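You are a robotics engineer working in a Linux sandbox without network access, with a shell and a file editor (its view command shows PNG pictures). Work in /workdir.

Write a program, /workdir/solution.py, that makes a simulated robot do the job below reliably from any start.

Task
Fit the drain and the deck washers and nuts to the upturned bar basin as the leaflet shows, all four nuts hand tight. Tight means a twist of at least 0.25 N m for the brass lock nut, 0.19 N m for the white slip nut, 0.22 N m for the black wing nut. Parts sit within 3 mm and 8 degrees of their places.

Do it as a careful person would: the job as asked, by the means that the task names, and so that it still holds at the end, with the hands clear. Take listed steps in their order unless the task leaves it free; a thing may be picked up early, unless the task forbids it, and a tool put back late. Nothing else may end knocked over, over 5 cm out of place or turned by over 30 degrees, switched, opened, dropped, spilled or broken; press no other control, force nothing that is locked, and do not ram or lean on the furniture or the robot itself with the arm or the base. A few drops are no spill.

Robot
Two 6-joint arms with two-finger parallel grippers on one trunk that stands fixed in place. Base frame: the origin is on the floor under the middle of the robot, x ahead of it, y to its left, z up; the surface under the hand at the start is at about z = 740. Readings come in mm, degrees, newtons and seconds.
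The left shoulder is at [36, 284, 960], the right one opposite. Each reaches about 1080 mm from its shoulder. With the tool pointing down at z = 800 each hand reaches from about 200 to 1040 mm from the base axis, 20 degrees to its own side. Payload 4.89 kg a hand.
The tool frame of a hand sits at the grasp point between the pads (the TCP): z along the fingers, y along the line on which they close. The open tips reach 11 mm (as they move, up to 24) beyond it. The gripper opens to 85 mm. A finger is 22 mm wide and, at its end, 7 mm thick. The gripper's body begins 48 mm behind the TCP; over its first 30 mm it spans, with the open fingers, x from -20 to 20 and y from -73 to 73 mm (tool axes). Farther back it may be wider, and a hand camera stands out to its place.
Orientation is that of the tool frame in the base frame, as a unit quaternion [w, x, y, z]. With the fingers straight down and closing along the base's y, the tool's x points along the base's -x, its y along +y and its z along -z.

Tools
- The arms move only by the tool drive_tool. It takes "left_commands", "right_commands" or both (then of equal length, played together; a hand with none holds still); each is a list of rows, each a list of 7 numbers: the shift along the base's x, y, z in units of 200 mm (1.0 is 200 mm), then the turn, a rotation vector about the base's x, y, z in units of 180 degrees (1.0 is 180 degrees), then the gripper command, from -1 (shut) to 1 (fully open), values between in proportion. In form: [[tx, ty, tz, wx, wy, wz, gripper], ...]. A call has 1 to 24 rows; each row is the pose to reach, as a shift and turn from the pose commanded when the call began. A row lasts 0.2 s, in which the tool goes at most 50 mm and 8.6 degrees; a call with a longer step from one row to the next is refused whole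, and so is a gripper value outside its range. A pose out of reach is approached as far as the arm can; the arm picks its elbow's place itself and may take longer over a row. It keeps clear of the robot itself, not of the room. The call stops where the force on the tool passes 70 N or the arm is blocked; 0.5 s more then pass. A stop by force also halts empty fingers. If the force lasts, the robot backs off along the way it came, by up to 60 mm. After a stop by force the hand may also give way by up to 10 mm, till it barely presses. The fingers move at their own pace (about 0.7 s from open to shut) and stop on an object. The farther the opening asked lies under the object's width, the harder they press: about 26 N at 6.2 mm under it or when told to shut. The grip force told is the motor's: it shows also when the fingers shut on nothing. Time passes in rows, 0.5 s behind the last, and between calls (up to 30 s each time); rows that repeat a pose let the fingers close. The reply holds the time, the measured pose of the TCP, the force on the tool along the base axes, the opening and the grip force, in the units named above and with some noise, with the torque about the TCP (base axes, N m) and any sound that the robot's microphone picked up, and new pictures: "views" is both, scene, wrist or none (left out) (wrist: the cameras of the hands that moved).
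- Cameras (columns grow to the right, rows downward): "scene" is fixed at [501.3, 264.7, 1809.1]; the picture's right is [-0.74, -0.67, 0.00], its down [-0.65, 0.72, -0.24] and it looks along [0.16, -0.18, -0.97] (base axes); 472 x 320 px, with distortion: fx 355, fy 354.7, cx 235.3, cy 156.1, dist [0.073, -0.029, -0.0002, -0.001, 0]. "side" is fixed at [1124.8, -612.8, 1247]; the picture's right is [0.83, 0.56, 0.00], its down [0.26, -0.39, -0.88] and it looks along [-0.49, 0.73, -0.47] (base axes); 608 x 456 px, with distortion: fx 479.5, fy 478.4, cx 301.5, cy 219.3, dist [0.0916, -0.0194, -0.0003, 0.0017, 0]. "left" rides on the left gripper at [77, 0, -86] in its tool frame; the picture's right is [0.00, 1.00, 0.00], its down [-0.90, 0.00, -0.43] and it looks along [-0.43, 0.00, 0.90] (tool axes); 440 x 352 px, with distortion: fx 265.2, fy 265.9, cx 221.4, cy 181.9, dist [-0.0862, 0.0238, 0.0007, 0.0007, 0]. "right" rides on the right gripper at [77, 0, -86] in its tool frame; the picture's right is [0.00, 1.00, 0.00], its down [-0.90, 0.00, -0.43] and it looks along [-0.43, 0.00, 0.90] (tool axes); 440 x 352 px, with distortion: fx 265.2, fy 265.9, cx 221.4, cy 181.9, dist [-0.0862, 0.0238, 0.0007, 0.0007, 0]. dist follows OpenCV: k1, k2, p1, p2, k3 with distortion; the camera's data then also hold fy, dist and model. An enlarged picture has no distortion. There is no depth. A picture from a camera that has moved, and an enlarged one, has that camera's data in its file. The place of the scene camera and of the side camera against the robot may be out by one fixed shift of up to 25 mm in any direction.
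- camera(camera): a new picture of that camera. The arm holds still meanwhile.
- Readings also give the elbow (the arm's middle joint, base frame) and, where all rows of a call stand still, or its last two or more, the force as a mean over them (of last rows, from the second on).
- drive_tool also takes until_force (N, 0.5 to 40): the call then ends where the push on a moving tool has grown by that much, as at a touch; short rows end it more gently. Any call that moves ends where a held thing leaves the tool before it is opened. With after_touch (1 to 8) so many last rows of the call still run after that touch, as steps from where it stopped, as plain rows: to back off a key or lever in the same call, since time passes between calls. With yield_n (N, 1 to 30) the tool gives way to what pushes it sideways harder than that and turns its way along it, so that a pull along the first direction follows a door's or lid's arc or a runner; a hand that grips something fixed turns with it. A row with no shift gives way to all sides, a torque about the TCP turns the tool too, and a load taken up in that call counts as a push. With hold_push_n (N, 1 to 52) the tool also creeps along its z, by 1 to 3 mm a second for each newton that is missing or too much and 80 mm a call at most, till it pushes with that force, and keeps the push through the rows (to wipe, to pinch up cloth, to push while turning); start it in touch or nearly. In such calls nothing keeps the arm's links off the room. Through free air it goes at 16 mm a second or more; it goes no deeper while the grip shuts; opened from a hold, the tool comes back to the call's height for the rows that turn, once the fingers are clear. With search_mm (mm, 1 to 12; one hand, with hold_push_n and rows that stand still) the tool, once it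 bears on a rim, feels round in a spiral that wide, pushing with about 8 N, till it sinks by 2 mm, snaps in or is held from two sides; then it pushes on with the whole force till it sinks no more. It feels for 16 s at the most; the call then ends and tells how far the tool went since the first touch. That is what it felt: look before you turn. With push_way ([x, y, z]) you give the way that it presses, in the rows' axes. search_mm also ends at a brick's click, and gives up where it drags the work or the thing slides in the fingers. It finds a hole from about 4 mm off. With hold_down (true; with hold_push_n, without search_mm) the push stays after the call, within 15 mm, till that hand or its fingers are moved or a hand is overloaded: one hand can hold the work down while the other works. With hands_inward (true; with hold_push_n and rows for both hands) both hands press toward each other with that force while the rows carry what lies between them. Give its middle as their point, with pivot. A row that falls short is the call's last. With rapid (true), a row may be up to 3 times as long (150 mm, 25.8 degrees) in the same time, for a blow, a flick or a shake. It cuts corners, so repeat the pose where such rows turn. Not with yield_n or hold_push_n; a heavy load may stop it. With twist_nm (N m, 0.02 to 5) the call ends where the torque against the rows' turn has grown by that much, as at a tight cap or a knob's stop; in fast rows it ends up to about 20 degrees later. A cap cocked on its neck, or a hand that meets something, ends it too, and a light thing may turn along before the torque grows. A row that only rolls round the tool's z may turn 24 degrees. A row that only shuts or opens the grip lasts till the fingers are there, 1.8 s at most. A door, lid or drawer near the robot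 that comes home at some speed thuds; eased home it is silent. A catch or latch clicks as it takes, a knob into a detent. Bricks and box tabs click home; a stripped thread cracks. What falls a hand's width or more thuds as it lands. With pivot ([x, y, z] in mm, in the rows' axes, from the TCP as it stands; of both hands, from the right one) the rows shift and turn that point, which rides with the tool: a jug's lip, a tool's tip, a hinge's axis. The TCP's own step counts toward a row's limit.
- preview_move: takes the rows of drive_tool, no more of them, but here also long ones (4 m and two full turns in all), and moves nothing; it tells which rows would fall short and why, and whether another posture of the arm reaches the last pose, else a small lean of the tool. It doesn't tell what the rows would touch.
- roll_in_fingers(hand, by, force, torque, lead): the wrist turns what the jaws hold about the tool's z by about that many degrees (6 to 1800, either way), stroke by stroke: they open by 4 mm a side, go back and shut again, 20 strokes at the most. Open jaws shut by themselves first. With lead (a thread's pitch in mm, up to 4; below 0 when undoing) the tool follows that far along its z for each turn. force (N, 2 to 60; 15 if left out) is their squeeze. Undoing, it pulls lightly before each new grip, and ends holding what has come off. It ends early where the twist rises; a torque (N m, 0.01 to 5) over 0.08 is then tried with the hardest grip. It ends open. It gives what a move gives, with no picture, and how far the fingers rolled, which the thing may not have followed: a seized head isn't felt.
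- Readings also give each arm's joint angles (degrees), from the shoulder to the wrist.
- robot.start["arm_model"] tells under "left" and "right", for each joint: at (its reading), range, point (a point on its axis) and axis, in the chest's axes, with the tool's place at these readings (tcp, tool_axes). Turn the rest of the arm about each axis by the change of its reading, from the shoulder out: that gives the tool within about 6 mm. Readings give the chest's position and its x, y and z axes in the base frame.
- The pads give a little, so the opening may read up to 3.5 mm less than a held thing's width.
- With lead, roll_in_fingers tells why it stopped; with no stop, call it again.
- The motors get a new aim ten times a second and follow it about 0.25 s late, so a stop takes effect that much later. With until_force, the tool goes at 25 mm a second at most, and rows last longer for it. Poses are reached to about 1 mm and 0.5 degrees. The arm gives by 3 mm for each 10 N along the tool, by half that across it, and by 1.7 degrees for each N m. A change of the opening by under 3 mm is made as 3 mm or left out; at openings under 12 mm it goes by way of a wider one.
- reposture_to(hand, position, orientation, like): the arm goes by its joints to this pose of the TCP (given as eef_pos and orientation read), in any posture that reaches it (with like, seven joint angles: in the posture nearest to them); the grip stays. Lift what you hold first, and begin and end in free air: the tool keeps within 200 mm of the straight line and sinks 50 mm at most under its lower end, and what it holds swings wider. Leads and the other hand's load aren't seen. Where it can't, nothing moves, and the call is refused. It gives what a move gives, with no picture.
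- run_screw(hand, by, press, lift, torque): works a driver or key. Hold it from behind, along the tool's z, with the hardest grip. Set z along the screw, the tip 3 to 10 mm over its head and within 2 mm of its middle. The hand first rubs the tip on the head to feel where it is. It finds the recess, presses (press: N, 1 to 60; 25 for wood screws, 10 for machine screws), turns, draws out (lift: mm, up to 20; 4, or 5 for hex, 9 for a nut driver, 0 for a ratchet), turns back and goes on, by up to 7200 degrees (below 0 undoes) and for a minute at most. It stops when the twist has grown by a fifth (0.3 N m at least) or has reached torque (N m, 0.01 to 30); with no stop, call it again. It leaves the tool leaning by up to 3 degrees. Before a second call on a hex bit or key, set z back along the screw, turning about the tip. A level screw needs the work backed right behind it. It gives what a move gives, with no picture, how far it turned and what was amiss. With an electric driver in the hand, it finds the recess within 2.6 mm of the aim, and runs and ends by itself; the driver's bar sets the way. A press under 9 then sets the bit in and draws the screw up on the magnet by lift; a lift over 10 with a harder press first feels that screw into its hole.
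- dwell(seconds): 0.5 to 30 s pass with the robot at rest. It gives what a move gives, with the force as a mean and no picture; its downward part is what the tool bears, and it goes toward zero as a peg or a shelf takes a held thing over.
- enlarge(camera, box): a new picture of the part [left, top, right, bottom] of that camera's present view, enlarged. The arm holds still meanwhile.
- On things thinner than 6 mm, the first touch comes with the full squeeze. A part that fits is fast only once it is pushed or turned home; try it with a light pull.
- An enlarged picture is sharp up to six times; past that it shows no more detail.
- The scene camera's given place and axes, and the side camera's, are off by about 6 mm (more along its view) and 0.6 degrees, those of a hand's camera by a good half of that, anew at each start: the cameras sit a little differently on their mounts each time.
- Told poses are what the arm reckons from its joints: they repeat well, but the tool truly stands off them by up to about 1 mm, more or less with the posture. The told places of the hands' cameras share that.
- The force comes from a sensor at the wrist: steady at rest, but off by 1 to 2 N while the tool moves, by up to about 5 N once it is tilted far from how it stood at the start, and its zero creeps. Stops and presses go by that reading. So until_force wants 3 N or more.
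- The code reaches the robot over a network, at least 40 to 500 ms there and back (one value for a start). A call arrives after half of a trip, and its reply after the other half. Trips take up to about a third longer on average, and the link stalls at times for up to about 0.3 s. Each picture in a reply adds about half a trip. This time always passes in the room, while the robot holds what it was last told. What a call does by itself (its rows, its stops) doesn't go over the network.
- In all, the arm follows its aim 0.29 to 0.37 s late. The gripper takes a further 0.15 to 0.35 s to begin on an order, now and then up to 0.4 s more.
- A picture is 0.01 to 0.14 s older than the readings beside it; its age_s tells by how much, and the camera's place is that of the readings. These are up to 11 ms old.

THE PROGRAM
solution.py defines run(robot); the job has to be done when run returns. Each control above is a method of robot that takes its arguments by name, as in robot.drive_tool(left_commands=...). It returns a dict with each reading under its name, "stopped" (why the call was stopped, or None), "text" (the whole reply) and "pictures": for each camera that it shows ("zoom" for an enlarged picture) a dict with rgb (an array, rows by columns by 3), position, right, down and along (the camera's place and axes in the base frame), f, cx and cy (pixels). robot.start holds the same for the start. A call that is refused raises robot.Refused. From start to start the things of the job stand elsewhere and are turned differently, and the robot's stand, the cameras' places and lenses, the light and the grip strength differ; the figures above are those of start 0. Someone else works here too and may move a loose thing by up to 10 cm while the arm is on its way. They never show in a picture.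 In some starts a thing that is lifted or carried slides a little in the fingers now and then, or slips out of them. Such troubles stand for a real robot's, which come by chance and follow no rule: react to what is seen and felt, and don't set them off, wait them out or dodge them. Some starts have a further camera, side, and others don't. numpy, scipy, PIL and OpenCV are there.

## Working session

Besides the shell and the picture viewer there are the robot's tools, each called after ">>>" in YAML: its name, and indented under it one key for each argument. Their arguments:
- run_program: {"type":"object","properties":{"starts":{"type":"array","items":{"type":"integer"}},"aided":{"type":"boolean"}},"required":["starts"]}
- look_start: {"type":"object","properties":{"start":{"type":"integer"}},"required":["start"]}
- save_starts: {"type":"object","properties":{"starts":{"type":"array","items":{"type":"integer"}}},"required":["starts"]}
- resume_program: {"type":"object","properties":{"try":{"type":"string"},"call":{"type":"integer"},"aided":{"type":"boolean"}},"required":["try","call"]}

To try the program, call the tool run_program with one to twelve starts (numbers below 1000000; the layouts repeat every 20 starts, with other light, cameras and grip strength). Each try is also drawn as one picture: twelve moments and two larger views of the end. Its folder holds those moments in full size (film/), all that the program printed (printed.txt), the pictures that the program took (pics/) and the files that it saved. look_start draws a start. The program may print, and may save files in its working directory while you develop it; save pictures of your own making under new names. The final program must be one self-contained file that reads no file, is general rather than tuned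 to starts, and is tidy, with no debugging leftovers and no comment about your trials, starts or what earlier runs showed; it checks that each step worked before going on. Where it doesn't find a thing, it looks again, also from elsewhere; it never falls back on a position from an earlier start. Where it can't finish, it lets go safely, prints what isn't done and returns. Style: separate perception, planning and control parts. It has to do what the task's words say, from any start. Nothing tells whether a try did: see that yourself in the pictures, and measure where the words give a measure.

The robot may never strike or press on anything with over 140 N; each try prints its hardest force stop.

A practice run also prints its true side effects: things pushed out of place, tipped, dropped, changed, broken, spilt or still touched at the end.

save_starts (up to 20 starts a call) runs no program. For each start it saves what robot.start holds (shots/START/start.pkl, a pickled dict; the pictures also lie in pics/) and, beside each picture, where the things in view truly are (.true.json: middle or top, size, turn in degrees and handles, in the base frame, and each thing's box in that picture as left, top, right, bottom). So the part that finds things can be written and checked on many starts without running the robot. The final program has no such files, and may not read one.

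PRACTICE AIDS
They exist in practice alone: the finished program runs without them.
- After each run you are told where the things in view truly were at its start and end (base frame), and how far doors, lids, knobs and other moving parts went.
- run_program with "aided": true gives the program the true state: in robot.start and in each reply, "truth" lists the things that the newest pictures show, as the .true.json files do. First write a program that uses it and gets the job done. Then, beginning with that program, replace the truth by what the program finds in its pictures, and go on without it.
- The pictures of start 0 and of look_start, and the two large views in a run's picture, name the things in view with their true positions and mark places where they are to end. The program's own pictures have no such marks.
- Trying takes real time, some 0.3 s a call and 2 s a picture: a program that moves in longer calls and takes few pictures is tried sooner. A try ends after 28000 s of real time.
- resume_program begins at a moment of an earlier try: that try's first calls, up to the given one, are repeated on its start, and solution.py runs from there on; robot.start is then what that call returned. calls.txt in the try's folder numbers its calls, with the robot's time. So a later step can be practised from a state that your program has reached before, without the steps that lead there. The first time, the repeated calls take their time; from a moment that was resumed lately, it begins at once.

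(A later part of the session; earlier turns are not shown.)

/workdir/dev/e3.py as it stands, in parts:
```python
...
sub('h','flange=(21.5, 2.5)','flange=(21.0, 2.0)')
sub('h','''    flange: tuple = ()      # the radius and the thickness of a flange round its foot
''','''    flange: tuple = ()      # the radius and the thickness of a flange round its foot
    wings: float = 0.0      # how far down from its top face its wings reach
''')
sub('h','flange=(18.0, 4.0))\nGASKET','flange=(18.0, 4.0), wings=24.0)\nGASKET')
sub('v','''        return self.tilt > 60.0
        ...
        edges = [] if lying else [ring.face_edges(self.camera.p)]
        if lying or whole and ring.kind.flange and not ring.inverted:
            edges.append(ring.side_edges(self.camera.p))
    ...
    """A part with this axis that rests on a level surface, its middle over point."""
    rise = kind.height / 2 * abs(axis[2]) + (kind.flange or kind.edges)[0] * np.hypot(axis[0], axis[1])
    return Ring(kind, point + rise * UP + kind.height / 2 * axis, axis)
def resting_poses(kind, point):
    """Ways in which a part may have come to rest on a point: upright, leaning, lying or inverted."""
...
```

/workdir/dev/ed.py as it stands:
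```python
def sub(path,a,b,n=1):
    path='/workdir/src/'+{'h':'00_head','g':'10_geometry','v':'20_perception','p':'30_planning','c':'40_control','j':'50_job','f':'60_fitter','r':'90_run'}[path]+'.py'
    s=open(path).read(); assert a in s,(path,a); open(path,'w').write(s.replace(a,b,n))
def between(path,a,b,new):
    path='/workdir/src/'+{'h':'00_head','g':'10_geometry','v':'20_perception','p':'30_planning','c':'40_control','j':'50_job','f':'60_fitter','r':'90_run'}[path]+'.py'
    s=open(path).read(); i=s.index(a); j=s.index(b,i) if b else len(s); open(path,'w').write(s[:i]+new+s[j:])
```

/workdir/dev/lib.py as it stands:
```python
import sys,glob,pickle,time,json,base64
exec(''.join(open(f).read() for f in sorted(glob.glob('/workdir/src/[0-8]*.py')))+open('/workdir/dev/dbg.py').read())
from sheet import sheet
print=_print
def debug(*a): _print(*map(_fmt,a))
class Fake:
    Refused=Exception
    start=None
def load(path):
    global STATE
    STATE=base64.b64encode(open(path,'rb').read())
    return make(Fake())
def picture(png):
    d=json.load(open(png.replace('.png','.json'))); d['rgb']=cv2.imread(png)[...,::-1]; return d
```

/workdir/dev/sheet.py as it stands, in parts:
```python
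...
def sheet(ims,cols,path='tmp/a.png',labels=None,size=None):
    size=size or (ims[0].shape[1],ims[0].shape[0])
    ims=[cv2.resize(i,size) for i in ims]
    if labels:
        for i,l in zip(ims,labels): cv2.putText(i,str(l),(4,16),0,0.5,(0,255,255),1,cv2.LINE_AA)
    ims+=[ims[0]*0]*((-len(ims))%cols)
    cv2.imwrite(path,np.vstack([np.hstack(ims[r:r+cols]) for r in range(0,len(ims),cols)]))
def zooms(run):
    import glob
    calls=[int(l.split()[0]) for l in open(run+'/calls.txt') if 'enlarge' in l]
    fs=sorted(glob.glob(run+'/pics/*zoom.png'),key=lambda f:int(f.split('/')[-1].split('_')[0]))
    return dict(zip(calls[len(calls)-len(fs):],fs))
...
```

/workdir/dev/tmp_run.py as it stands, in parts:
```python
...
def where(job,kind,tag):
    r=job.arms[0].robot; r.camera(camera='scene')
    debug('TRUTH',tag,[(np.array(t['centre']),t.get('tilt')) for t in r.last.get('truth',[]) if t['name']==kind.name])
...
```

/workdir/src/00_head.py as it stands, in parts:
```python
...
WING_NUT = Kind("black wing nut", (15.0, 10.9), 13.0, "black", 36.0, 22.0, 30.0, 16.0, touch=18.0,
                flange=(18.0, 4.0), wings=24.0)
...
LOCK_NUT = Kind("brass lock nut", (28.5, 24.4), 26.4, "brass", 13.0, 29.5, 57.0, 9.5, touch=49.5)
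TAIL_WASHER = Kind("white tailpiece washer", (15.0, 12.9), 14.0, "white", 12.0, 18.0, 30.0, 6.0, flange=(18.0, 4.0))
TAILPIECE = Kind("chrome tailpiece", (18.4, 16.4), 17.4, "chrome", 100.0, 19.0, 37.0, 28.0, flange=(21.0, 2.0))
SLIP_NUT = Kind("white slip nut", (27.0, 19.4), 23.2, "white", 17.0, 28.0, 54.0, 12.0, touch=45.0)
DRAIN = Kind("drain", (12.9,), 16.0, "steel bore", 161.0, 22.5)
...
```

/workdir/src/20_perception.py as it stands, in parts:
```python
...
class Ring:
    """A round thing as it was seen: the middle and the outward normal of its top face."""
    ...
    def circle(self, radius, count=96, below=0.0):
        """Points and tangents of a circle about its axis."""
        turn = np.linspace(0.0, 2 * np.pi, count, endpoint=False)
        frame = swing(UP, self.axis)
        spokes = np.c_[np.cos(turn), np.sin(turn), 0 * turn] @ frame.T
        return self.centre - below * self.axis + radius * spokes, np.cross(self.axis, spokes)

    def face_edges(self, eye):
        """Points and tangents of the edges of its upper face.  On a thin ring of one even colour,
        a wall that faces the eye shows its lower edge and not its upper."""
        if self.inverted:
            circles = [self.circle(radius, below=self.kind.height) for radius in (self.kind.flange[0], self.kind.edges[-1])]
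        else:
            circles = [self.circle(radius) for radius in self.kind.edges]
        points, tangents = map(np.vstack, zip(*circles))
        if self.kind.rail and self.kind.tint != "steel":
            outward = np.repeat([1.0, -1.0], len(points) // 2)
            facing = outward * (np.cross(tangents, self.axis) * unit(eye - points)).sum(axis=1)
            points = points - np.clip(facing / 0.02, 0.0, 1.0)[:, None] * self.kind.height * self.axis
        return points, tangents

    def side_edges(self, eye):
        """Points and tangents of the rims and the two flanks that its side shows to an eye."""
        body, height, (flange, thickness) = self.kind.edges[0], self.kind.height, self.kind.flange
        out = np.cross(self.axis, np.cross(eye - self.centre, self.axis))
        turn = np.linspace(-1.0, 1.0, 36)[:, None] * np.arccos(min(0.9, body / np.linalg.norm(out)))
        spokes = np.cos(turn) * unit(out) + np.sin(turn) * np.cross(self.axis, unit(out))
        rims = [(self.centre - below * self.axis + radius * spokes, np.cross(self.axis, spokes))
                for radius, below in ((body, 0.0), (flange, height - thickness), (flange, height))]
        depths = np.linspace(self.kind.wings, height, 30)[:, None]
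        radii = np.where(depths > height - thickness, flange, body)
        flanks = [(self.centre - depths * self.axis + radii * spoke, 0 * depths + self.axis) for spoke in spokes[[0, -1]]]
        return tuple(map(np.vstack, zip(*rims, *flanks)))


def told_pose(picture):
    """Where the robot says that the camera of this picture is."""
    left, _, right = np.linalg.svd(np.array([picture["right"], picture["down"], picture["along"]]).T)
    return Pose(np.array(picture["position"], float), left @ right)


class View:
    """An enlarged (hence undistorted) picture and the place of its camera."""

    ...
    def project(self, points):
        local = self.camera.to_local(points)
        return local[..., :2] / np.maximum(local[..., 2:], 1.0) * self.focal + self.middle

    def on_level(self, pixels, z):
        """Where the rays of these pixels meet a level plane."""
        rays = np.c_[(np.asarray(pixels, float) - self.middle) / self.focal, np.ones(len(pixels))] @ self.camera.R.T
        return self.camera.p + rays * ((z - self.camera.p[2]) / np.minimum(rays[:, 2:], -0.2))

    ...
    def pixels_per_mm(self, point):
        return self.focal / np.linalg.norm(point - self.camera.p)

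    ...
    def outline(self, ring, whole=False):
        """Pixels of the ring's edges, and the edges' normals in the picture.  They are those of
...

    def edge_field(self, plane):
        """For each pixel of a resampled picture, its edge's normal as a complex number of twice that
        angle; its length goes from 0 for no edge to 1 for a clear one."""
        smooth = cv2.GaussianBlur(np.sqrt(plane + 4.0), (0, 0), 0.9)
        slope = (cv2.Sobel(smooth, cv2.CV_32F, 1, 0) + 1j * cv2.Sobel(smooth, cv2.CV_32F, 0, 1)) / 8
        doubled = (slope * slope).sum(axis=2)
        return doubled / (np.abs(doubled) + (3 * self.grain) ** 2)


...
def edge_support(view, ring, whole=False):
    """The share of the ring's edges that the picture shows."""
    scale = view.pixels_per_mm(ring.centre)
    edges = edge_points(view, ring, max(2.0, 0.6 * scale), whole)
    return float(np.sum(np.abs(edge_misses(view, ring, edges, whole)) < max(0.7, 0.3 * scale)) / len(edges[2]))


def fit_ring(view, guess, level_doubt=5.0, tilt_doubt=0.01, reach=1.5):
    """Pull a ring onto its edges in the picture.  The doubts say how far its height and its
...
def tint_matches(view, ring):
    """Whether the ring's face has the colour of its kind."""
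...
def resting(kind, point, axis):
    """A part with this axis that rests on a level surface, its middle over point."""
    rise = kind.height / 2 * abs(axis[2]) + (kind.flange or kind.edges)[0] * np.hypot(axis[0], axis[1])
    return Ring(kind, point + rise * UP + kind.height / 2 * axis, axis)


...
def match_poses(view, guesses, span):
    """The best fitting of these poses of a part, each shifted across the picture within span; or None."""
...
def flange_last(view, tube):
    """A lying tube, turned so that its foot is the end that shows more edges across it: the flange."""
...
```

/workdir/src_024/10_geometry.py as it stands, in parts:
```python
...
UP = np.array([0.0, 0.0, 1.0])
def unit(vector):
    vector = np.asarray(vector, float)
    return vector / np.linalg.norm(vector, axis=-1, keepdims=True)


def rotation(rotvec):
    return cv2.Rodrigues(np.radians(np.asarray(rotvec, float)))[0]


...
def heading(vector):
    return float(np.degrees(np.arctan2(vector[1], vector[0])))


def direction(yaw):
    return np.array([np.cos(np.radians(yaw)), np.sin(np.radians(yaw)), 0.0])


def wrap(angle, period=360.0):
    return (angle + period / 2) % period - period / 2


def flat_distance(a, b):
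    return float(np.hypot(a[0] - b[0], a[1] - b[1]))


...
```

View /workdir/tmp/a.png

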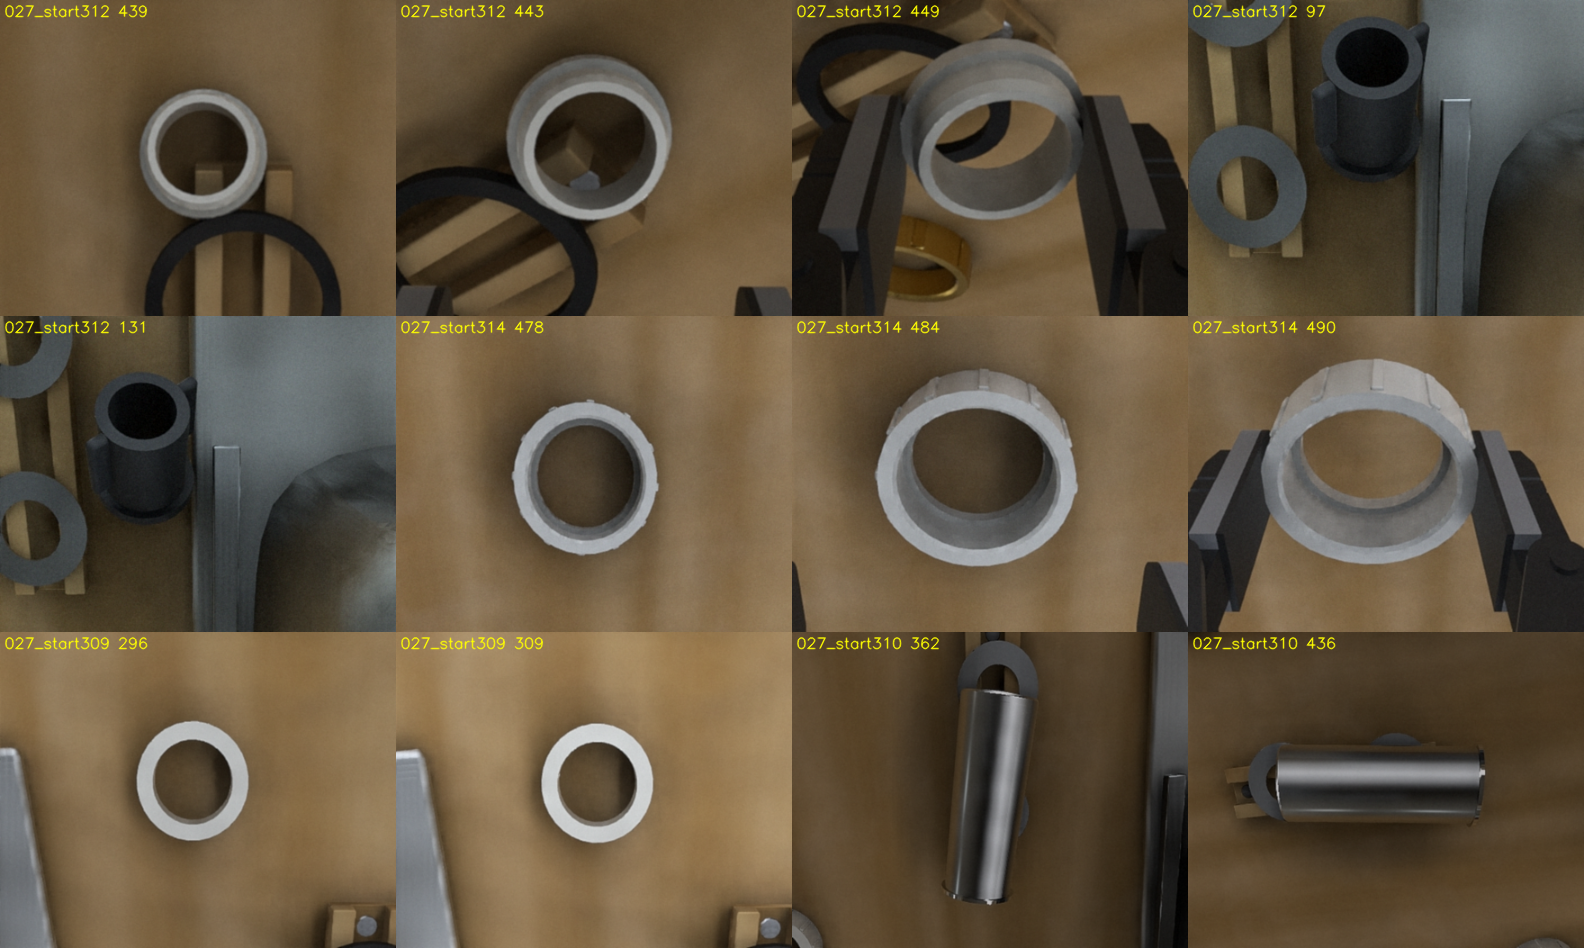

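```bash
cd /workdir && grep -h "" /dev/null; for s in 303 305 307; do echo "== $s"; grep "TRUTH\|inspect\|TROUBLE" runs/027_start$s/log.txt | sed 's/black //g; s/chrome //g; s/white //g; s/steel //g' | cut -c1-170 | awk '{k=$3 $4 $5 $6; if (k!=p) print; p=k}' | head -44; done; cat dev/sheet.py
```

```text
== 303
[99 180s] TRUTH dropped wing nut row 1 (([908. 338. 757.], 95), ([ 897. -234.  758.], 0))
[107 192s] inspect [913.8 335.9 740. ] ((wing nut, [907.7 336.8 758.2], 95.06, -86.64, 0.74), (wing nut, [909.1 337.8 766.3], 99.23, -81.41, 0.41))
[111 200s] inspect [907.7 336.8 740. ] ((wing nut, [903.2 336.2 758. ], 93.76, -88.32, 0.42), (wing nut, [909.8 338.2 778.3], 84.38, 98.90, 0.48))
[120 218s] TROUBLE the fingers missed the wing nut
[128 240s] inspect [952.2 244.6 740. ] ()
[130 244s] inspect [749.3 361.7 740. ] ()
[137 257s] inspect [954.  305.6 740. ] ((wing nut, [929.1 332.2 759.2], 15.27, -168.82, 0.23), (wing nut, [916.3 331.4 771.9], 94.50, 2.23, 0.49))
[141 266s] inspect [916.3 331.4 740. ] ((wing nut, [903.5 335.5 758. ], 94.96, -89.09, 0.82), (wing nut, [903.5 335.5 758.3], 94.91, -89.01, 0.82))
[148 282s] TROUBLE the fingers met something on their way to the wing nut
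[153 299s] inspect [884.5 335.2 740. ] ((wing nut, [902.9 335.1 756. ], 94.25, -89.49, 0.65), (wing nut, [897.6 333.8 776.7], 93.41, -89.79, 0.54))
[158 307s] inspect [902.9 335.1 740. ] ((wing nut, [902.4 335.1 755.5], 94.35, -89.03, 0.71), (wing nut, [904.3 336.3 769.9], 94.82, 90.09, 0.51))
[165 326s] TROUBLE the fingers met something on their way to the wing nut
[173 347s] inspect [884.1 335.6 740. ] ((wing nut, [903.  335.1 756.5], 94.13, -89.23, 0.68), (wing nut, [901.2 332.8 780.4], 90.86, 89.38, 0.46))
[177 354s] inspect [903.  335.1 740. ] ((wing nut, [902.6 335.7 757.7], 95.31, -88.92, 0.77), (wing nut, [900.9 335.9 771. ], 94.18, -89.76, 0.46))
[185 374s] TROUBLE the fingers met something on their way to the wing nut
[186 374s] TRUTH failed (([904. 336. 757.], 95), ([ 897. -234.  758.], 0))
[202 411s] TRUTH dropped tailpiece row 2 (([ 645. -322.  790.], 0))
[225 452s] inspect [ 731.7 -304.6  740. ] ((tailpiece, [ 726.7 -304.5  761.3], 88.82, 12.42, 0.38), (tailpiece, [ 725.9 -304.3  766.6], 87.10, -168.00, 0.40))
[230 460s] inspect [ 725.9 -304.3  740. ] ((tailpiece, [ 726.9 -303.5  758.1], 91.13, 10.87, 0.46), (tailpiece, [ 727.5 -320.5  771.6], 90.04, 11.52, 0.34))
[283 575s] TRUTH dropped red friction ring row 1 (([689. 311. 741.], 0))
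[301 621s] TROUBLE the fingers missed the red friction ring
[354 797s] TRUTH failed (([689. 311. 741.], 0))
[373 850s] TROUBLE the fingers missed the tailpiece washer
[396 908s] TRUTH dropped tailpiece washer row 4 (([763. 447. 746.], 0))
== 305
[93 200s] TRUTH dropped wing nut row 6 (([900. 125. 757.], 95), ([ 809. -458.  758.], 0))
[100 217s] inspect [901.3 119.9 740. ] ((wing nut, [899.7 124.9 757.5], 95.42, 0.12, 0.81), (wing nut, [903.7 122.5 777. ], 98.40, 83.83, 0.43))
[104 227s] inspect [899.7 124.9 740. ] ((wing nut, [899.8 125.2 757.1], 95.34, 0.37, 0.80), (wing nut, [901.3 124.9 769.6], 92.78, 0.07, 0.49))
[104 227s] TROUBLE no way was found to take the wing nut
[108 243s] inspect [899.8 125.2 740. ] ((wing nut, [900.1 125.4 755.6], 94.01, 0.19, 0.79), (wing nut, [900.9 125.3 769.1], 94.07, 0.03, 0.51))
[108 243s] TROUBLE no way was found to take the wing nut
[114 263s] inspect [900.1 125.4 740. ] ((wing nut, [899.8 125.3 756.5], 94.88, 0.28, 0.73), (wing nut, [899.8 125.1 757.2], 95.19, 0.25, 0.75))
[114 263s] TROUBLE no way was found to take the wing nut
[119 281s] inspect [899.8 125.1 740. ] ((wing nut, [899.7 125.3 756.6], 95.36, 0.24, 0.81), (wing nut, [900.8 125.5 770.5], 94.54, 0.21, 0.45))
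[119 281s] TROUBLE no way was found to take the wing nut
[120 281s] TRUTH failed (([900. 125. 757.], 95), ([ 809. -458.  758.], 0))
[136 323s] TRUTH dropped tailpiece row 3 (([  19. -294.   20.], 91))
[267 615s] inspect [ 619.2 -157.4  740. ] ((tailpiece, [ 638.9 -160.5  763.9], 94.05, 88.52, 0.34), (tailpiece, [ 637.8 -157.2  776.2], 92.87, 88.40, 0.32))
[271 626s] inspect [ 638.9 -160.5  748. ] ((tailpiece, [ 642.6 -163.4  767.7], 89.10, 86.50, 0.21), (tailpiece, [ 643.7 -160.6  779. ], 88.14, 88.44, 0.29))
[281 654s] TROUBLE the fingers missed the tailpiece
[314 752s] inspect [797.9  89.8 748. ] ((tailpiece, [818.6 108.  799.6], 43.26, 6.15, 0.11), (tailpiece, [833.2  61.  780.2], 89.94, -178.15, 0.14))
[330 790s] inspect [ 481.  -364.8  740. ] ((tailpiece, [ 474.3 -344.1  767. ], 97.78, 88.81, 0.39), (tailpiece, [ 471.7 -344.1  776.2], 94.80, 89.08, 0.43))
[334 797s] inspect [ 471.7 -344.1  740. ] ((tailpiece, [ 466.  -328.6  762.1], 89.13, 90.13, 0.34), (tailpiece, [ 463.5 -327.4  779.3], 95.50, 89.14, 0.40))
[343 819s] TROUBLE the fingers missed the tailpiece
[348 852s] inspect [ 449.9 -266.5  740. ] ((tailpiece, [ 448.3 -238.4  765.5], 92.06, -89.76, 0.35), (tailpiece, [ 447.  -241.3  773.1], 90.10, -90.01, 0.30))
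[352 859s] inspect [ 448.3 -238.4  740. ] ((tailpiece, [ 447.9 -246.5  760.7], 90.58, 89.82, 0.33), (tailpiece, [ 445.5 -243.   774.3], 92.26, 89.46, 0.33))
[361 882s] TROUBLE the fingers missed the tailpiece
[403 993s] inspect [ 482.  -200.6  740. ] ((tailpiece, [ 475.1 -217.3  761.8], 90.15, 90.02, 0.31), (tailpiece, [ 472.5 -214.2  771.7], 90.16, 88.37, 0.24))
[407 1003s] inspect [ 475.1 -217.3  740. ] ((tailpiece, [ 480.3 -230.4  763.7], 90.76, 89.90, 0.29), (tailpiece, [ 480.2 -227.6  773. ], 90.30, 90.03, 0.27))
[417 1031s] TROUBLE the fingers missed the tailpiece
[418 1031s] TRUTH failed (([  19. -294.   20.], 91))
[435 1100s] TRUTH dropped deck washer row 5 (([ 666. -152.  765.], 53), ([ 729. -276.  753.], 0))
[438 1105s] TROUBLE no way was found to take the tailpiece washer
[450 1134s] TRUTH failed (([ 666. -152.  765.], 53), ([ 729. -276.  753.], 0))
[466 1219s] TRUTH dropped brass lock nut row 5 (([702. 332. 746.], 180))
== 307
[91 154s] TRUTH dropped wing nut row 6 (([720. 334. 760.], 80), ([790. -78. 758.], 0))
[97 162s] inspect [722.6 330.9 740. ] ((wing nut, [719.  333.3 757.8], 82.23, -75.84, 0.60), (wing nut, [715.3 334.4 771.3], 89.74, -77.73, 0.39))
[101 169s] inspect [719.  333.3 740. ] ((wing nut, [722.3 333.1 750.4], 92.56, 108.12, 0.48), (wing nut, [719.8 333.3 770.5], 83.08, -73.28, 0.58))
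[121 212s] inspect [620. 505. 740.] ((wing nut, [617.9 510.2 750.4], 84.42, 0.94, 0.65), (wing nut, [619.1 508.2 773.1], 92.95, -89.42, 0.43))
[131 241s] TROUBLE the wing nut slipped out of the left hand
[132 248s] TROUBLE the left arm fell short of its pose
[141 267s] inspect [698.1 214.5 868. ] ()
[146 273s] inspect [626.  444.9 740. ] ((wing nut, [649.2 448.8 767.9], 89.73, -31.70, 0.33), (wing nut, [645.6 444.6 773.8], 93.45, -128.63, 0.38))
[151 281s] inspect [645.6 444.6 740. ] ((wing nut, [651.9 445.5 762.8], 92.99, 141.94, 0.46), (wing nut, [651.3 446.1 766. ], 86.94, 141.61, 0.44))
[159 299s] TROUBLE the fingers met something on their way to the wing nut
[168 320s] inspect [625.3 452.8 740. ] ((wing nut, [652.4 448.6 756.8], 90.57, -42.35, 0.48), (wing nut, [644.  448.3 776.4], 90.22, 135.48, 0.32))
[173 327s] inspect [652.4 448.6 740. ] ((wing nut, [652.7 449.3 757.2], 95.79, -39.66, 0.71), (wing nut, [654.8 449.3 777.9], 85.22, 141.16, 0.44))
[173 327s] TROUBLE no way was found to take the wing nut
[174 327s] TRUTH failed (([653. 449. 757.], 95), ([790. -78. 758.], 0))
[190 366s] TRUTH dropped tailpiece row 2 (([ 887. -279.  760.], 91))
[195 375s] inspect [ 890.9 -279.6  740. ] ((tailpiece, [ 885.1 -278.7  761.8], 91.01, -17.39, 0.50), (tailpiece, [ 884.8 -278.2  766.9], 87.89, 162.15, 0.42))
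[200 383s] inspect [ 885.1 -278.7  740. ] ((tailpiece, [ 886.6 -279.1  761.7], 88.14, 162.14, 0.47), (tailpiece, [ 885.4 -279.   772.5], 90.01, 162.13, 0.33))
[220 426s] inspect [ 650. -275.  740.] ((tailpiece, [ 649.7 -277.1  761.4], 86.62, 179.65, 0.43), (tailpiece, [ 649.2 -282.7  773.6], 92.94, 179.11, 0.35))
[253 501s] TRUTH dropped tailpiece row 6 (([ 712. -289.  760.], 91))
[257 507s] inspect [ 719.4 -293.8  740. ] ((tailpiece, [ 711.1 -289.9  758.5], 91.57, -63.04, 0.57), (tailpiece, [ 709.8 -287.7  769.3], 89.18, -62.35, 0.35))
[261 513s] inspect [ 711.1 -289.9  740. ] ((tailpiece, [ 711.4 -289.4  759. ], 90.02, -62.99, 0.46), (tailpiece, [ 709.3 -287.8  769.3], 88.52, -63.02, 0.36))
[312 640s] TRUTH dropped red friction ring row 5 (([690. 329. 751.], 21))
[319 655s] TROUBLE no way was found to take the red friction ring
[328 688s] TRUTH failed (([690. 329. 751.], 21))
[345 819s] TRUTH dropped brass lock nut row 4 (([722. 533. 746.], 0))
import cv2,numpy as np
def sheet(ims,cols,path='tmp/a.png',labels=None,size=None):
    size=size or (ims[0].shape[1],ims[0].shape[0])
    ims=[cv2.resize(i,size) for i in ims]
    if labels:
        for i,l in zip(ims,labels): cv2.putText(i,str(l),(4,16),0,0.5,(0,255,255),1,cv2.LINE_AA)
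    ims+=[ims[0]*0]*((-len(ims))%cols)
    cv2.imwrite(path,np.vstack([np.hstack(ims[r:r+cols]) for r in range(0,len(ims),cols)]))
def zooms(run):
    import glob
    calls=[int(l.split()[0]) for l in open(run+'/calls.txt') if 'enlarge' in l]
    fs=sorted(glob.glob(run+'/pics/*zoom.png'),key=lambda f:int(f.split('/')[-1].split('_')[0]))
    return dict(zip(calls[len(calls)-len(fs):],fs))
def last(start):
    import glob
    return sorted(glob.glob(f'/workdir/runs/*_start{start}'))[-1]
```

```bash
cd /workdir/dev && cat > t3.py <<'E'
from lib import *
from sheet import *
import re
W,T,S,TW=WING_NUT,TAILPIECE,SLIP_NUT,TAIL_WASHER
CASES=[(303,[107,111],W,(908,338,757),95,-87),(303,[137,141,153,158,173,177],W,(903.5,335.5,757),95,-89),(305,[100,104,114],W,(900,125,757),95,0),
(307,[97,101],W,(720,334,760),80,-75),(307,[121],W,(618,510,757),95,0),(307,[146,151,168,173],W,(653,449,757),95,-40),
(309,[105,109],W,(939,430,756),95,117),(309,[146,150],W,(868,454,757),95,-175),(310,[130,134],W,(626,380,757),95,-177),(310,[150,154],W,(732,447,757),95,165),
(312,[97,105,131,197,205,210],W,(646,-40,765),42,None),(314,[129,133],W,(886,-287,757),95,78),(316,[114,119],W,(647,386,757),95,-164),(316,[186],W,(720,369,758),0,None),
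(303,[225,230],T,(727,-304,760),91,11),(307,[195,200],T,(887,-279,760),91,-17),(307,[257,261],T,(712,-289,760),91,-63),(309,[206,210,214,218],T,(947,-165,760),91,-5),
(310,[362,436],T,(667,-183,773),90,173),(310,[493,497],T,(694,-348,760),91,-35),(312,[307,312],T,(572,-152,760),91,117),(312,[352,357],T,(546,-148,760),91,153),
(314,[231,235],T,(825,-445,760),91,78),(314,[259],T,(770,-395,790),180,None),(314,[314,318],T,(746,-489,760),91,-105),(316,[262,267],T,(714,-309,760),91,17),
(305,[267,271,314,330,334,348,352,403,407],T,None,0,None),(303,[128,130],W,None,0,None),(307,[141],W,None,0,None),(312,[99,107],W,None,0,None),
(314,[478,504],S,(770,-468,748),180,None),(309,[296,309],TW,(518,297,746),180,None)]
def views(start):
    run=f'../runs/027_start{start}'; log=open(run+'/log.txt').read(); z=zooms(run)
    num=lambda s:np.array([float(x) for x in s.split()])
    cor={m[1]:num(m[2]) for m in re.finditer(r'calibrated (\w+) [^\[]*\[([^\]]*)\]',log)}
    places={int(m[1]):num(m[2]) for m in re.finditer(r'\[(\d+) \d+s\] inspect \[([^\]]*)\]',log)}
    def get(k):
        p=picture(z[k]); pl=places[k]; side='left' if pl[1]>0 else 'right'
        return View(p,cor[side]),pl
    return get
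def draw(v,r):
    im=np.ascontiguousarray(np.uint8(v.rgb[...,::-1]))
    if r is not None:
        for p in v.outline(r,True)[0]: cv2.circle(im,tuple(np.rint(p).astype(int)),1,(0,255,0),-1)
    return im
def main(find,only=None):
    ims,labs=[],[]; good=[]; debug0=debug
    for start,calls,kind,P,tilt,head in CASES:
        if only and kind not in only: continue
        get=views(start)
        for k in calls:
            v,pl=get(k); t=time.time(); r=find(v,kind,pl); t=time.time()-t
            ok=(r is None) if P is None else r is not None and flat_distance(r.middle,P)<6 and abs(r.tilt-tilt)<9 and (head is None or abs(wrap(heading(r.axis)-head))<8)
            if ok and r is not None: good.append(f'{r.support:.2f}')
            if not ok:
                print(start,k,kind.name,P,tilt,head,'->',r and (r.middle,round(r.tilt),round(heading(r.axis)),round(r.support,2)),round(t,1)); ims.append(draw(v,r)); labs.append(f'{start} {k}')
    print(*good,round(t,1))
    if ims: sheet(ims[:20],5,path='../tmp/a.png',labels=labs,size=(316,252))
if __name__=='__main__':
    import lib; lib.debug=lambda *a:None
    def find(v,kind,pl):
        r=match_poses(v,resting_poses(kind,pl+3*UP),35.)
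        if r is not None and kind is T and r.toppled and not r.inverted: r=flange_last(v,r)
        return r
    main(find)
E
python3 t3.py
```

```text
303 137 black wing nut (903.5, 335.5, 757) 95 -89 -> (array([930.8, 332.8, 766.1]), 19, -161, 0.23) 0.3
307 97 black wing nut (720, 334, 760) 80 -75 -> (array([715.4, 330.5, 756.5]), 88, -161, 0.32) 0.4
307 101 black wing nut (720, 334, 760) 80 -75 -> (array([722. , 333.1, 751. ]), 92, 109, 0.45) 0.4
307 121 black wing nut (618, 510, 757) 95 0 -> (array([617.9, 510.4, 750.5]), 84, 1, 0.64) 0.4
307 146 black wing nut (653, 449, 757) 95 -40 -> (array([644.3, 444.3, 770.4]), 93, -47, 0.35) 0.4
307 151 black wing nut (653, 449, 757) 95 -40 -> (array([647.3, 444.2, 766.9]), 92, 143, 0.46) 0.4
307 168 black wing nut (653, 449, 757) 95 -40 -> (array([646. , 447.4, 768.1]), 90, 133, 0.33) 0.4
309 105 black wing nut (939, 430, 756) 95 117 -> (array([934.5, 428.1, 759.3]), 91, -84, 0.37) 0.4
312 97 black wing nut (646, -40, 765) 42 None -> (array([646.4, -36.9, 772.1]), 28, -4, 0.24) 0.4
312 105 black wing nut (646, -40, 765) 42 None -> (array([638.9, -39.2, 770.2]), 1, 92, 0.25) 0.4
312 131 black wing nut (646, -40, 765) 42 None -> None 0.4
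312 205 black wing nut (646, -40, 765) 42 None -> (array([638.5, -39.3, 757.7]), 1, -144, 0.2) 0.3
312 210 black wing nut (646, -40, 765) 42 None -> (array([640.1, -37.9, 761.6]), 0, -85, 0.18) 0.3
310 436 chrome tailpiece (667, -183, 773) 90 173 -> (array([ 664.9, -184.9,  761. ]), 88, -7, 0.45) 0.3
305 267 chrome tailpiece None 0 None -> (array([ 639.1, -160.7,  763.6]), 93, 89, 0.3) 0.5
305 271 chrome tailpiece None 0 None -> (array([ 642. , -162.7,  769.5]), 88, 88, 0.3) 0.5
305 314 chrome tailpiece None 0 None -> (array([835.4,  60.4, 776.6]), 87, 2, 0.15) 0.5
305 330 chrome tailpiece None 0 None -> (array([ 474.4, -344.7,  768.1]), 94, 86, 0.26) 0.5
305 334 chrome tailpiece None 0 None -> (array([ 466.1, -328.4,  762.6]), 87, 90, 0.35) 0.4
305 348 chrome tailpiece None 0 None -> (array([ 448.6, -266.9,  764. ]), 90, 90, 0.35) 0.3
305 352 chrome tailpiece None 0 None -> (array([ 447.1, -245.4,  765.7]), 92, 90, 0.29) 0.3
305 403 chrome tailpiece None 0 None -> (array([ 474.5, -216.3,  767. ]), 94, 89, 0.34) 0.5
305 407 chrome tailpiece None 0 None -> (array([ 480.2, -230.1,  764.4]), 90, 90, 0.3) 0.5
314 478 white slip nut (770, -468, 748) 180 None -> (array([ 769.9, -468.8,  749.7]), 1, 117, 0.69) 0.2
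314 504 white slip nut (770, -468, 748) 180 None -> (array([ 769.6, -469.3,  750.1]), 3, 26, 0.59) 0.2
309 296 white tailpiece washer (518, 297, 746) 180 None -> (array([519. , 296.4, 746.2]), 11, 107, 0.37) 0.3
309 309 white tailpiece washer (518, 297, 746) 180 None -> (array([518.9, 297.2, 744.7]), 1, -97, 0.41) 0.3
0.76 0.42 0.82 0.65 0.69 0.68 0.68 0.80 0.80 0.73 0.69 0.62 0.71 0.69 0.83 0.75 0.82 0.65 0.29 0.79 0.67 0.76 0.76 0.65 0.46 0.51 0.48 0.46 0.52 0.42 0.51 0.45 0.48 0.34 0.40 0.54 0.36 0.42 0.38 0.40 0.42 0.54 0.54 0.62 0.40 0.52 0.52 0.39 0.3
```

View /workdir/tmp/a.png

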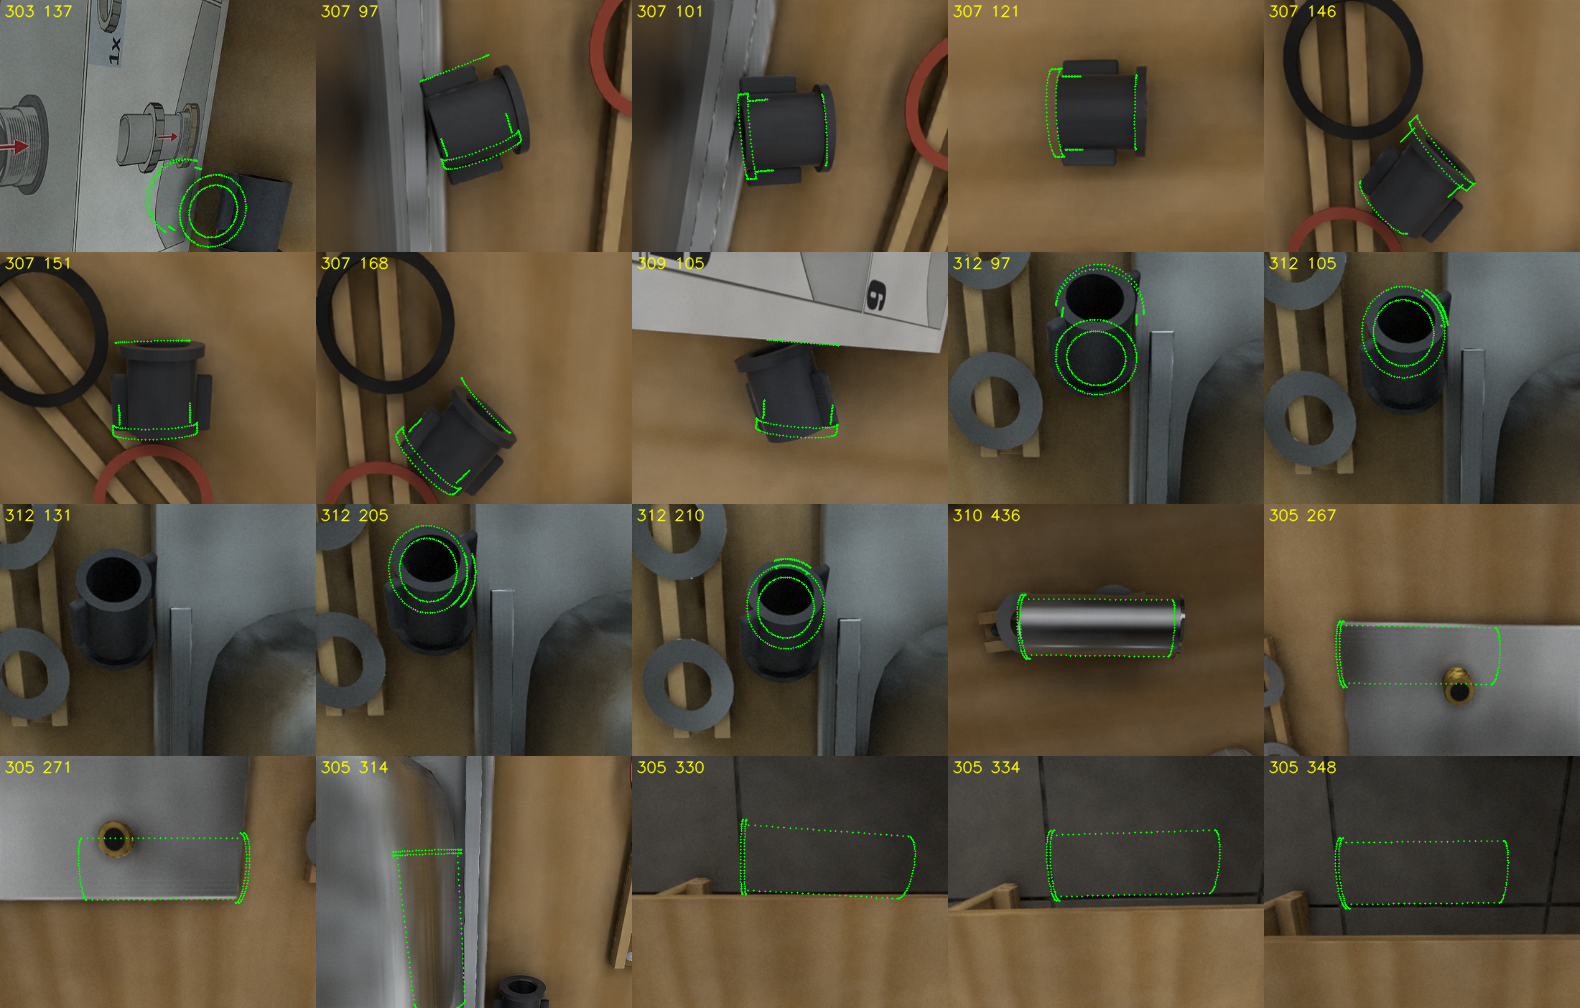

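```bash
cd /workdir && cp -r src src_027 && cd dev && python3 - <<'E'
from ed import *
sub('h','''    flange: tuple = ()      # the radius and the thickness of a flange round its foot
''','''    under: tuple = ()       # radii of the edges of its foot, if that differs from the top
    flange: float = 0.0     # the thickness of a flange round its foot
''')
sub('h','flange=(18.0, 4.0), wings=24.0)','under=(18.0, 10.9), flange=4.0, wings=24.0)')
sub('h','30.0, 6.0, flange=(18.0, 4.0))','30.0, 6.0,\n                   under=(18.0, 12.9), flange=4.0)')
sub('h','37.0, 28.0, flange=(21.0, 2.0))','37.0, 28.0,\n                 under=(21.0, 16.4), flange=2.0)')
sub('h','12.0, touch=45.0)','12.0, touch=45.0, under=(27.0, 22.0))')
between('v','    def face_edges(self, eye):','def told_pose','''    def face_edges(self, eye):
        """Points and tangents of the edges of its upper face.  On a thin ring of one even colour,
        a wall that faces the eye shows its lower edge and not its upper."""
        radii, below = (self.kind.under, self.kind.height) if self.inverted else (self.kind.edges, 0.0)
        points, tangents = map(np.vstack, zip(*[self.circle(radius, below=below) for radius in radii]))
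        if self.kind.rail and self.kind.tint != "steel":
            outward = np.repeat([1.0, -1.0], len(points) // 2)
            facing = outward * (np.cross(tangents, self.axis) * unit(eye - points)).sum(axis=1)
            points = points - np.clip(facing / 0.02, 0.0, 1.0)[:, None] * self.kind.height * self.axis
        return points, tangents

    def side_edges(self, eye):
        """Points and tangents of what its side shows to an eye: the top rim, the rims of the foot, the flanks."""
        kind = self.kind
        body, foot, shoulder = kind.edges[0], kind.under[0], kind.height - kind.flange
        out = np.cross(self.axis, np.cross(eye - self.centre, self.axis))
        near_side = np.arccos(min(0.9, body / np.linalg.norm(out)))
        eye_level = (self.centre - eye) @ self.axis

        def spokes(spread, count):
            turn = np.linspace(-spread, spread, count)[:, None]
            return np.cos(turn) * unit(out) + np.sin(turn) * np.cross(self.axis, unit(out))

        edges = []
        for radius, below, open_to_eye in ((body, 0.0, eye_level < -20.0), (foot, shoulder, False),
                                           (foot, kind.height, eye_level > kind.height + 20.0)):
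            rim = spokes(3.05 if open_to_eye else near_side, 36)
            edges.append((self.centre - below * self.axis + radius * rim, np.cross(self.axis, rim)))
        depths = np.linspace(kind.wings, kind.height, 30)[:, None]
        radii = np.where(depths > shoulder, foot, body)
        edges += [(self.centre - depths * self.axis + radii * spoke, 0 * depths + self.axis)
                  for spoke in spokes(near_side, 2)]
        return tuple(map(np.vstack, zip(*edges)))


''')
sub('v','whole and ring.kind.flange and not ring.inverted','whole and ring.kind.flange and not ring.inverted')
sub('v','def edge_field(self, plane):','def edge_field(self, plane, clear=3.0):')
sub('v','1 for a clear one."""','1 for one that is well over so many times the grain."""')
sub('v','(3 * self.grain) ** 2','(clear * self.grain) ** 2')
sub('v','(kind.flange or kind.edges)[0]','(kind.under or kind.edges)[0]')
E
cat > t4.py <<'E'
from t3 import *
import lib,sys
lib.debug=lambda *a:None
def poses(kind,point,fine):
    step=np.degrees(fine/max(kind.height/2,kind.radius/2))
    tilts=list(np.arange(0,58,max(step,13. if kind.height>50 else 0)))
    out=[]
    for tilt in tilts+([91+4*bool(kind.wings)] if kind.topples else [])+([179.] if kind.under else []):
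        n=max(1,int(360*np.sin(np.radians(tilt))/(step if tilt>60 else max(step,13. if kind.height>50 else 0))))
        out+=[resting(kind,point,rotation(tilt*direction(yaw))@UP) for yaw in np.arange(n)*360/n]
    return out
def match(view, guesses, span, res, clear, top):
    shrink = min(1.0, res / view.pixels_per_mm(guesses[0].middle))
    reach = int(span * shrink * view.pixels_per_mm(guesses[0].middle))
    plane = cv2.resize(view.rgb, None, fx=shrink, fy=shrink, interpolation=cv2.INTER_AREA)
    windows = sliding_window_view(np.pad(view.edge_field(plane,clear), 2 * reach), (2 * reach + 1,) * 2)
    peaks = []
    for guess in guesses:
        pixels, normals = view.outline(guess, whole=True)
        columns, rows = np.clip(np.rint((pixels + 0.5) * shrink - 0.5) + reach, 0, np.array(windows.shape[1::-1]) - 1).astype(int).T
        score = np.tensordot(np.complex64((normals @ [1, -1j]) ** 2), windows[rows, columns], 1).real / len(pixels)
        shift = (np.array(np.unravel_index(np.argmax(score), score.shape)[::-1]) - reach) / shrink
        middle = view.on_level([view.project(guess.middle) + shift], guess.middle[2])[0]
        peaks.append(Ring(guess.kind, guess.centre + middle - guess.middle, guess.axis, score.max()))
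    rings = []
    for peak in [p for p in sorted(peaks, key=lambda ring: -ring.support) if tint_matches(view,p)][:top]:
        ring = fit_ring(view, peak, 5.0, 6.0, reach=2.0)
        ring.support = edge_support(view, ring, whole=True)
        rings.append(ring)
    return max((ring for ring in rings if tint_matches(view, ring)), key=lambda ring: ring.support, default=None)
if __name__=='__main__':
    fine,res,clear,top=map(float,sys.argv[1:5])
    def find(v,kind,pl):
        r=match(v,poses(kind,pl+2*UP,fine),35.,res,clear,int(top))
        if r is not None and kind is T and r.toppled and not r.inverted: r=flange_last(v,r)
        return r
    main(find)
E
nproc; for p in "2.5 1.0 3 10" "2.5 1.0 10 10" "2.5 0.7 10 10"; do (echo "== $p"; OMP_NUM_THREADS=1 python3 t4.py $p | sed 's/array//; s/black //; s/chrome //' | cut -c1-420) > ../tmp/o_${p// /_}.txt & done; wait; cat ../tmp/o_*.txt | grep -v "None 0 None"; grep -h "None 0 None" ../tmp/o_*.txt | awk '{print $(NF-1)}' | tr '\n' ' '
```

```text
2
== 2.5 0.7 10 10
303 111 wing nut (908, 338, 757) 95 -87 -> (([910. , 337.2, 773.1]), 49, 0, 0.32) 1.0
303 137 wing nut (903.5, 335.5, 757) 95 -89 -> (([915.9, 332.9, 767.1]), 35, -9, 0.23) 0.8
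307 97 wing nut (720, 334, 760) 80 -75 -> (([720.8, 335.2, 765.5]), 95, 105, 0.4) 0.8
307 101 wing nut (720, 334, 760) 80 -75 -> (([723.7, 334.2, 756.8]), 90, 110, 0.34) 0.9
307 121 wing nut (618, 510, 757) 95 0 -> (([621.6, 510.7, 756.4]), 95, -179, 0.61) 0.8
307 146 wing nut (653, 449, 757) 95 -40 -> (([645.5, 444. , 764.6]), 97, -44, 0.29) 0.8
307 168 wing nut (653, 449, 757) 95 -40 -> (([652.4, 452.6, 763.2]), 91, 146, 0.32) 0.9
309 105 wing nut (939, 430, 756) 95 117 -> (([935.3, 432.3, 766.9]), 97, -63, 0.29) 0.9
312 97 wing nut (646, -40, 765) 42 None -> (([655.6, -43.3, 763.9]), 92, -85, 0.32) 0.9
312 131 wing nut (646, -40, 765) 42 None -> (([646. , -37.7, 775.5]), 56, 0, 0.26) 1.0
312 197 wing nut (646, -40, 765) 42 None -> (([641.3, -38.5, 761.4]), 0, -160, 0.33) 0.7
312 210 wing nut (646, -40, 765) 42 None -> (([657.2, -44.1, 761.5]), 89, -83, 0.34) 0.9
316 186 wing nut (720, 369, 758) 0 None -> (([716.3, 368. , 763. ]), 11, 25, 0.6) 0.9
314 478 white slip nut (770, -468, 748) 180 None -> (([ 769.6, -469.1,  750.6]), 4, 52, 0.72) 0.3
314 504 white slip nut (770, -468, 748) 180 None -> (([ 769.4, -469.5,  751.2]), 6, 40, 0.6) 0.4
309 296 white tailpiece washer (518, 297, 746) 180 None -> (([518.9, 298.4, 746.7]), 11, -104, 0.36) 0.3
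309 309 white tailpiece washer (518, 297, 746) 180 None -> (([519.1, 296.1, 746.4]), 12, 109, 0.38) 0.4
0.74 0.82 0.61 0.81 0.68 0.79 0.81 0.79 0.72 0.77 0.69 0.61 0.73 0.68 0.84 0.74 0.81 0.66 0.28 0.35 0.79 0.64 0.77 0.76 0.23 0.51 0.48 0.50 0.51 0.45 0.39 0.30 0.33 0.38 0.45 0.45 0.45 0.56 0.45 0.40 0.46 0.34 0.52 0.57 0.64 0.35 0.42 0.38 0.38 0.4
== 2.5 1.0 10 10
303 111 wing nut (908, 338, 757) 95 -87 -> (([904.2, 336.4, 766.6]), 98, 93, 0.46) 1.4
303 137 wing nut (903.5, 335.5, 757) 95 -89 -> (([913.8, 331.1, 763.3]), 55, -10, 0.29) 1.2
307 97 wing nut (720, 334, 760) 80 -75 -> (([719.1, 334.5, 765.7]), 96, 105, 0.55) 1.5
307 101 wing nut (720, 334, 760) 80 -75 -> (([722.3, 332.7, 751.7]), 93, 107, 0.4) 1.4
307 121 wing nut (618, 510, 757) 95 0 -> (([621.6, 510.7, 756.3]), 95, -179, 0.58) 1.4
307 146 wing nut (653, 449, 757) 95 -40 -> (([649.1, 446.7, 761.9]), 94, 135, 0.34) 1.3
312 97 wing nut (646, -40, 765) 42 None -> (([647.3, -40.7, 765.4]), 24, -4, 0.29) 1.0
312 105 wing nut (646, -40, 765) 42 None -> (([647.6, -39.2, 765.4]), 55, 0, 0.28) 1.3
312 210 wing nut (646, -40, 765) 42 None -> (([655. , -43.9, 762. ]), 90, -84, 0.33) 1.4
310 436 tailpiece (667, -183, 773) 90 173 -> (([ 664.9, -184.9,  761. ]), 89, -7, 0.45) 0.5
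314 478 white slip nut (770, -468, 748) 180 None -> (([ 769.6, -469.1,  750.6]), 4, 52, 0.72) 0.3
314 504 white slip nut (770, -468, 748) 180 None -> (([ 769.6, -469.3,  750.1]), 3, 31, 0.59) 0.3
309 296 white tailpiece washer (518, 297, 746) 180 None -> (([518.2, 293.8, 755.5]), 33, 136, 0.37) 0.3
309 309 white tailpiece washer (518, 297, 746) 180 None -> (([518.1, 293.4, 755.2]), 33, 134, 0.39) 0.3
0.74 0.81 0.68 0.82 0.69 0.79 0.80 0.79 0.76 0.77 0.79 0.70 0.62 0.61 0.73 0.68 0.85 0.74 0.81 0.66 0.29 0.39 0.34 0.79 0.65 0.77 0.76 0.58 0.29 0.49 0.45 0.41 0.50 0.51 0.51 0.51 0.48 0.38 0.35 0.55 0.52 0.44 0.40 0.40 0.52 0.54 0.55 0.91 0.40 0.40 0.52 0.39 0.3
== 2.5 1.0 3 10
303 111 wing nut (908, 338, 757) 95 -87 -> (([910.9, 333.3, 769.2]), 22, -164, 0.28) 1.4
303 137 wing nut (903.5, 335.5, 757) 95 -89 -> (([929.4, 332.3, 772. ]), 100, 4, 0.39) 1.4
307 97 wing nut (720, 334, 760) 80 -75 -> (([721. , 332.7, 752.2]), 94, 109, 0.44) 1.7
307 101 wing nut (720, 334, 760) 80 -75 -> (([722.3, 332.7, 751.7]), 93, 107, 0.4) 1.5
307 121 wing nut (618, 510, 757) 95 0 -> (([621.6, 510.7, 756.4]), 95, -179, 0.6) 1.4
307 146 wing nut (653, 449, 757) 95 -40 -> (([649.1, 446.7, 761.9]), 94, 135, 0.34) 1.3
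307 168 wing nut (653, 449, 757) 95 -40 -> (([653.2, 452.4, 764.7]), 95, 141, 0.27) 1.6
309 105 wing nut (939, 430, 756) 95 117 -> (([935.2, 432.4, 764.7]), 95, -63, 0.3) 1.6
312 105 wing nut (646, -40, 765) 42 None -> (([645.4, -39.7, 770.8]), 30, -9, 0.32) 1.3
312 131 wing nut (646, -40, 765) 42 None -> (([647.1, -36.7, 779.4]), 56, -163, 0.29) 1.3
312 210 wing nut (646, -40, 765) 42 None -> (([643.9, -39.2, 767.1]), 27, 171, 0.34) 1.2
310 436 tailpiece (667, -183, 773) 90 173 -> (([ 664.9, -184.9,  761. ]), 89, -7, 0.45) 0.5
314 478 white slip nut (770, -468, 748) 180 None -> (([ 769.6, -469.1,  750.6]), 4, 52, 0.72) 0.3
314 504 white slip nut (770, -468, 748) 180 None -> (([ 769.6, -469.3,  750.1]), 3, 31, 0.59) 0.3
309 296 white tailpiece washer (518, 297, 746) 180 None -> (([519. , 296.4, 746.4]), 12, 106, 0.38) 0.3
309 309 white tailpiece washer (518, 297, 746) 180 None -> (([519.4, 295.9, 743.9]), 24, 98, 0.36) 0.3
0.74 0.81 0.68 0.79 0.70 0.79 0.80 0.79 0.76 0.77 0.70 0.61 0.73 0.58 0.83 0.74 0.82 0.66 0.30 0.39 0.34 0.79 0.65 0.77 0.76 0.58 0.45 0.49 0.45 0.54 0.38 0.46 0.51 0.51 0.43 0.43 0.45 0.55 0.52 0.44 0.52 0.40 0.52 0.48 0.55 0.91 0.46 0.47 0.53 0.39 0.3
0.29) 0.29) 0.17) 0.32) 0.31) 0.31) 0.31) 0.29) 0.31) 0.35) 0.29) 0.22) 0.35) 0.36) 0.35) 0.34) 0.31) 0.32) 0.3) 0.29) 0.22) 0.36) 0.29) 0.35) 0.34) 0.35) 0.32) 
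```

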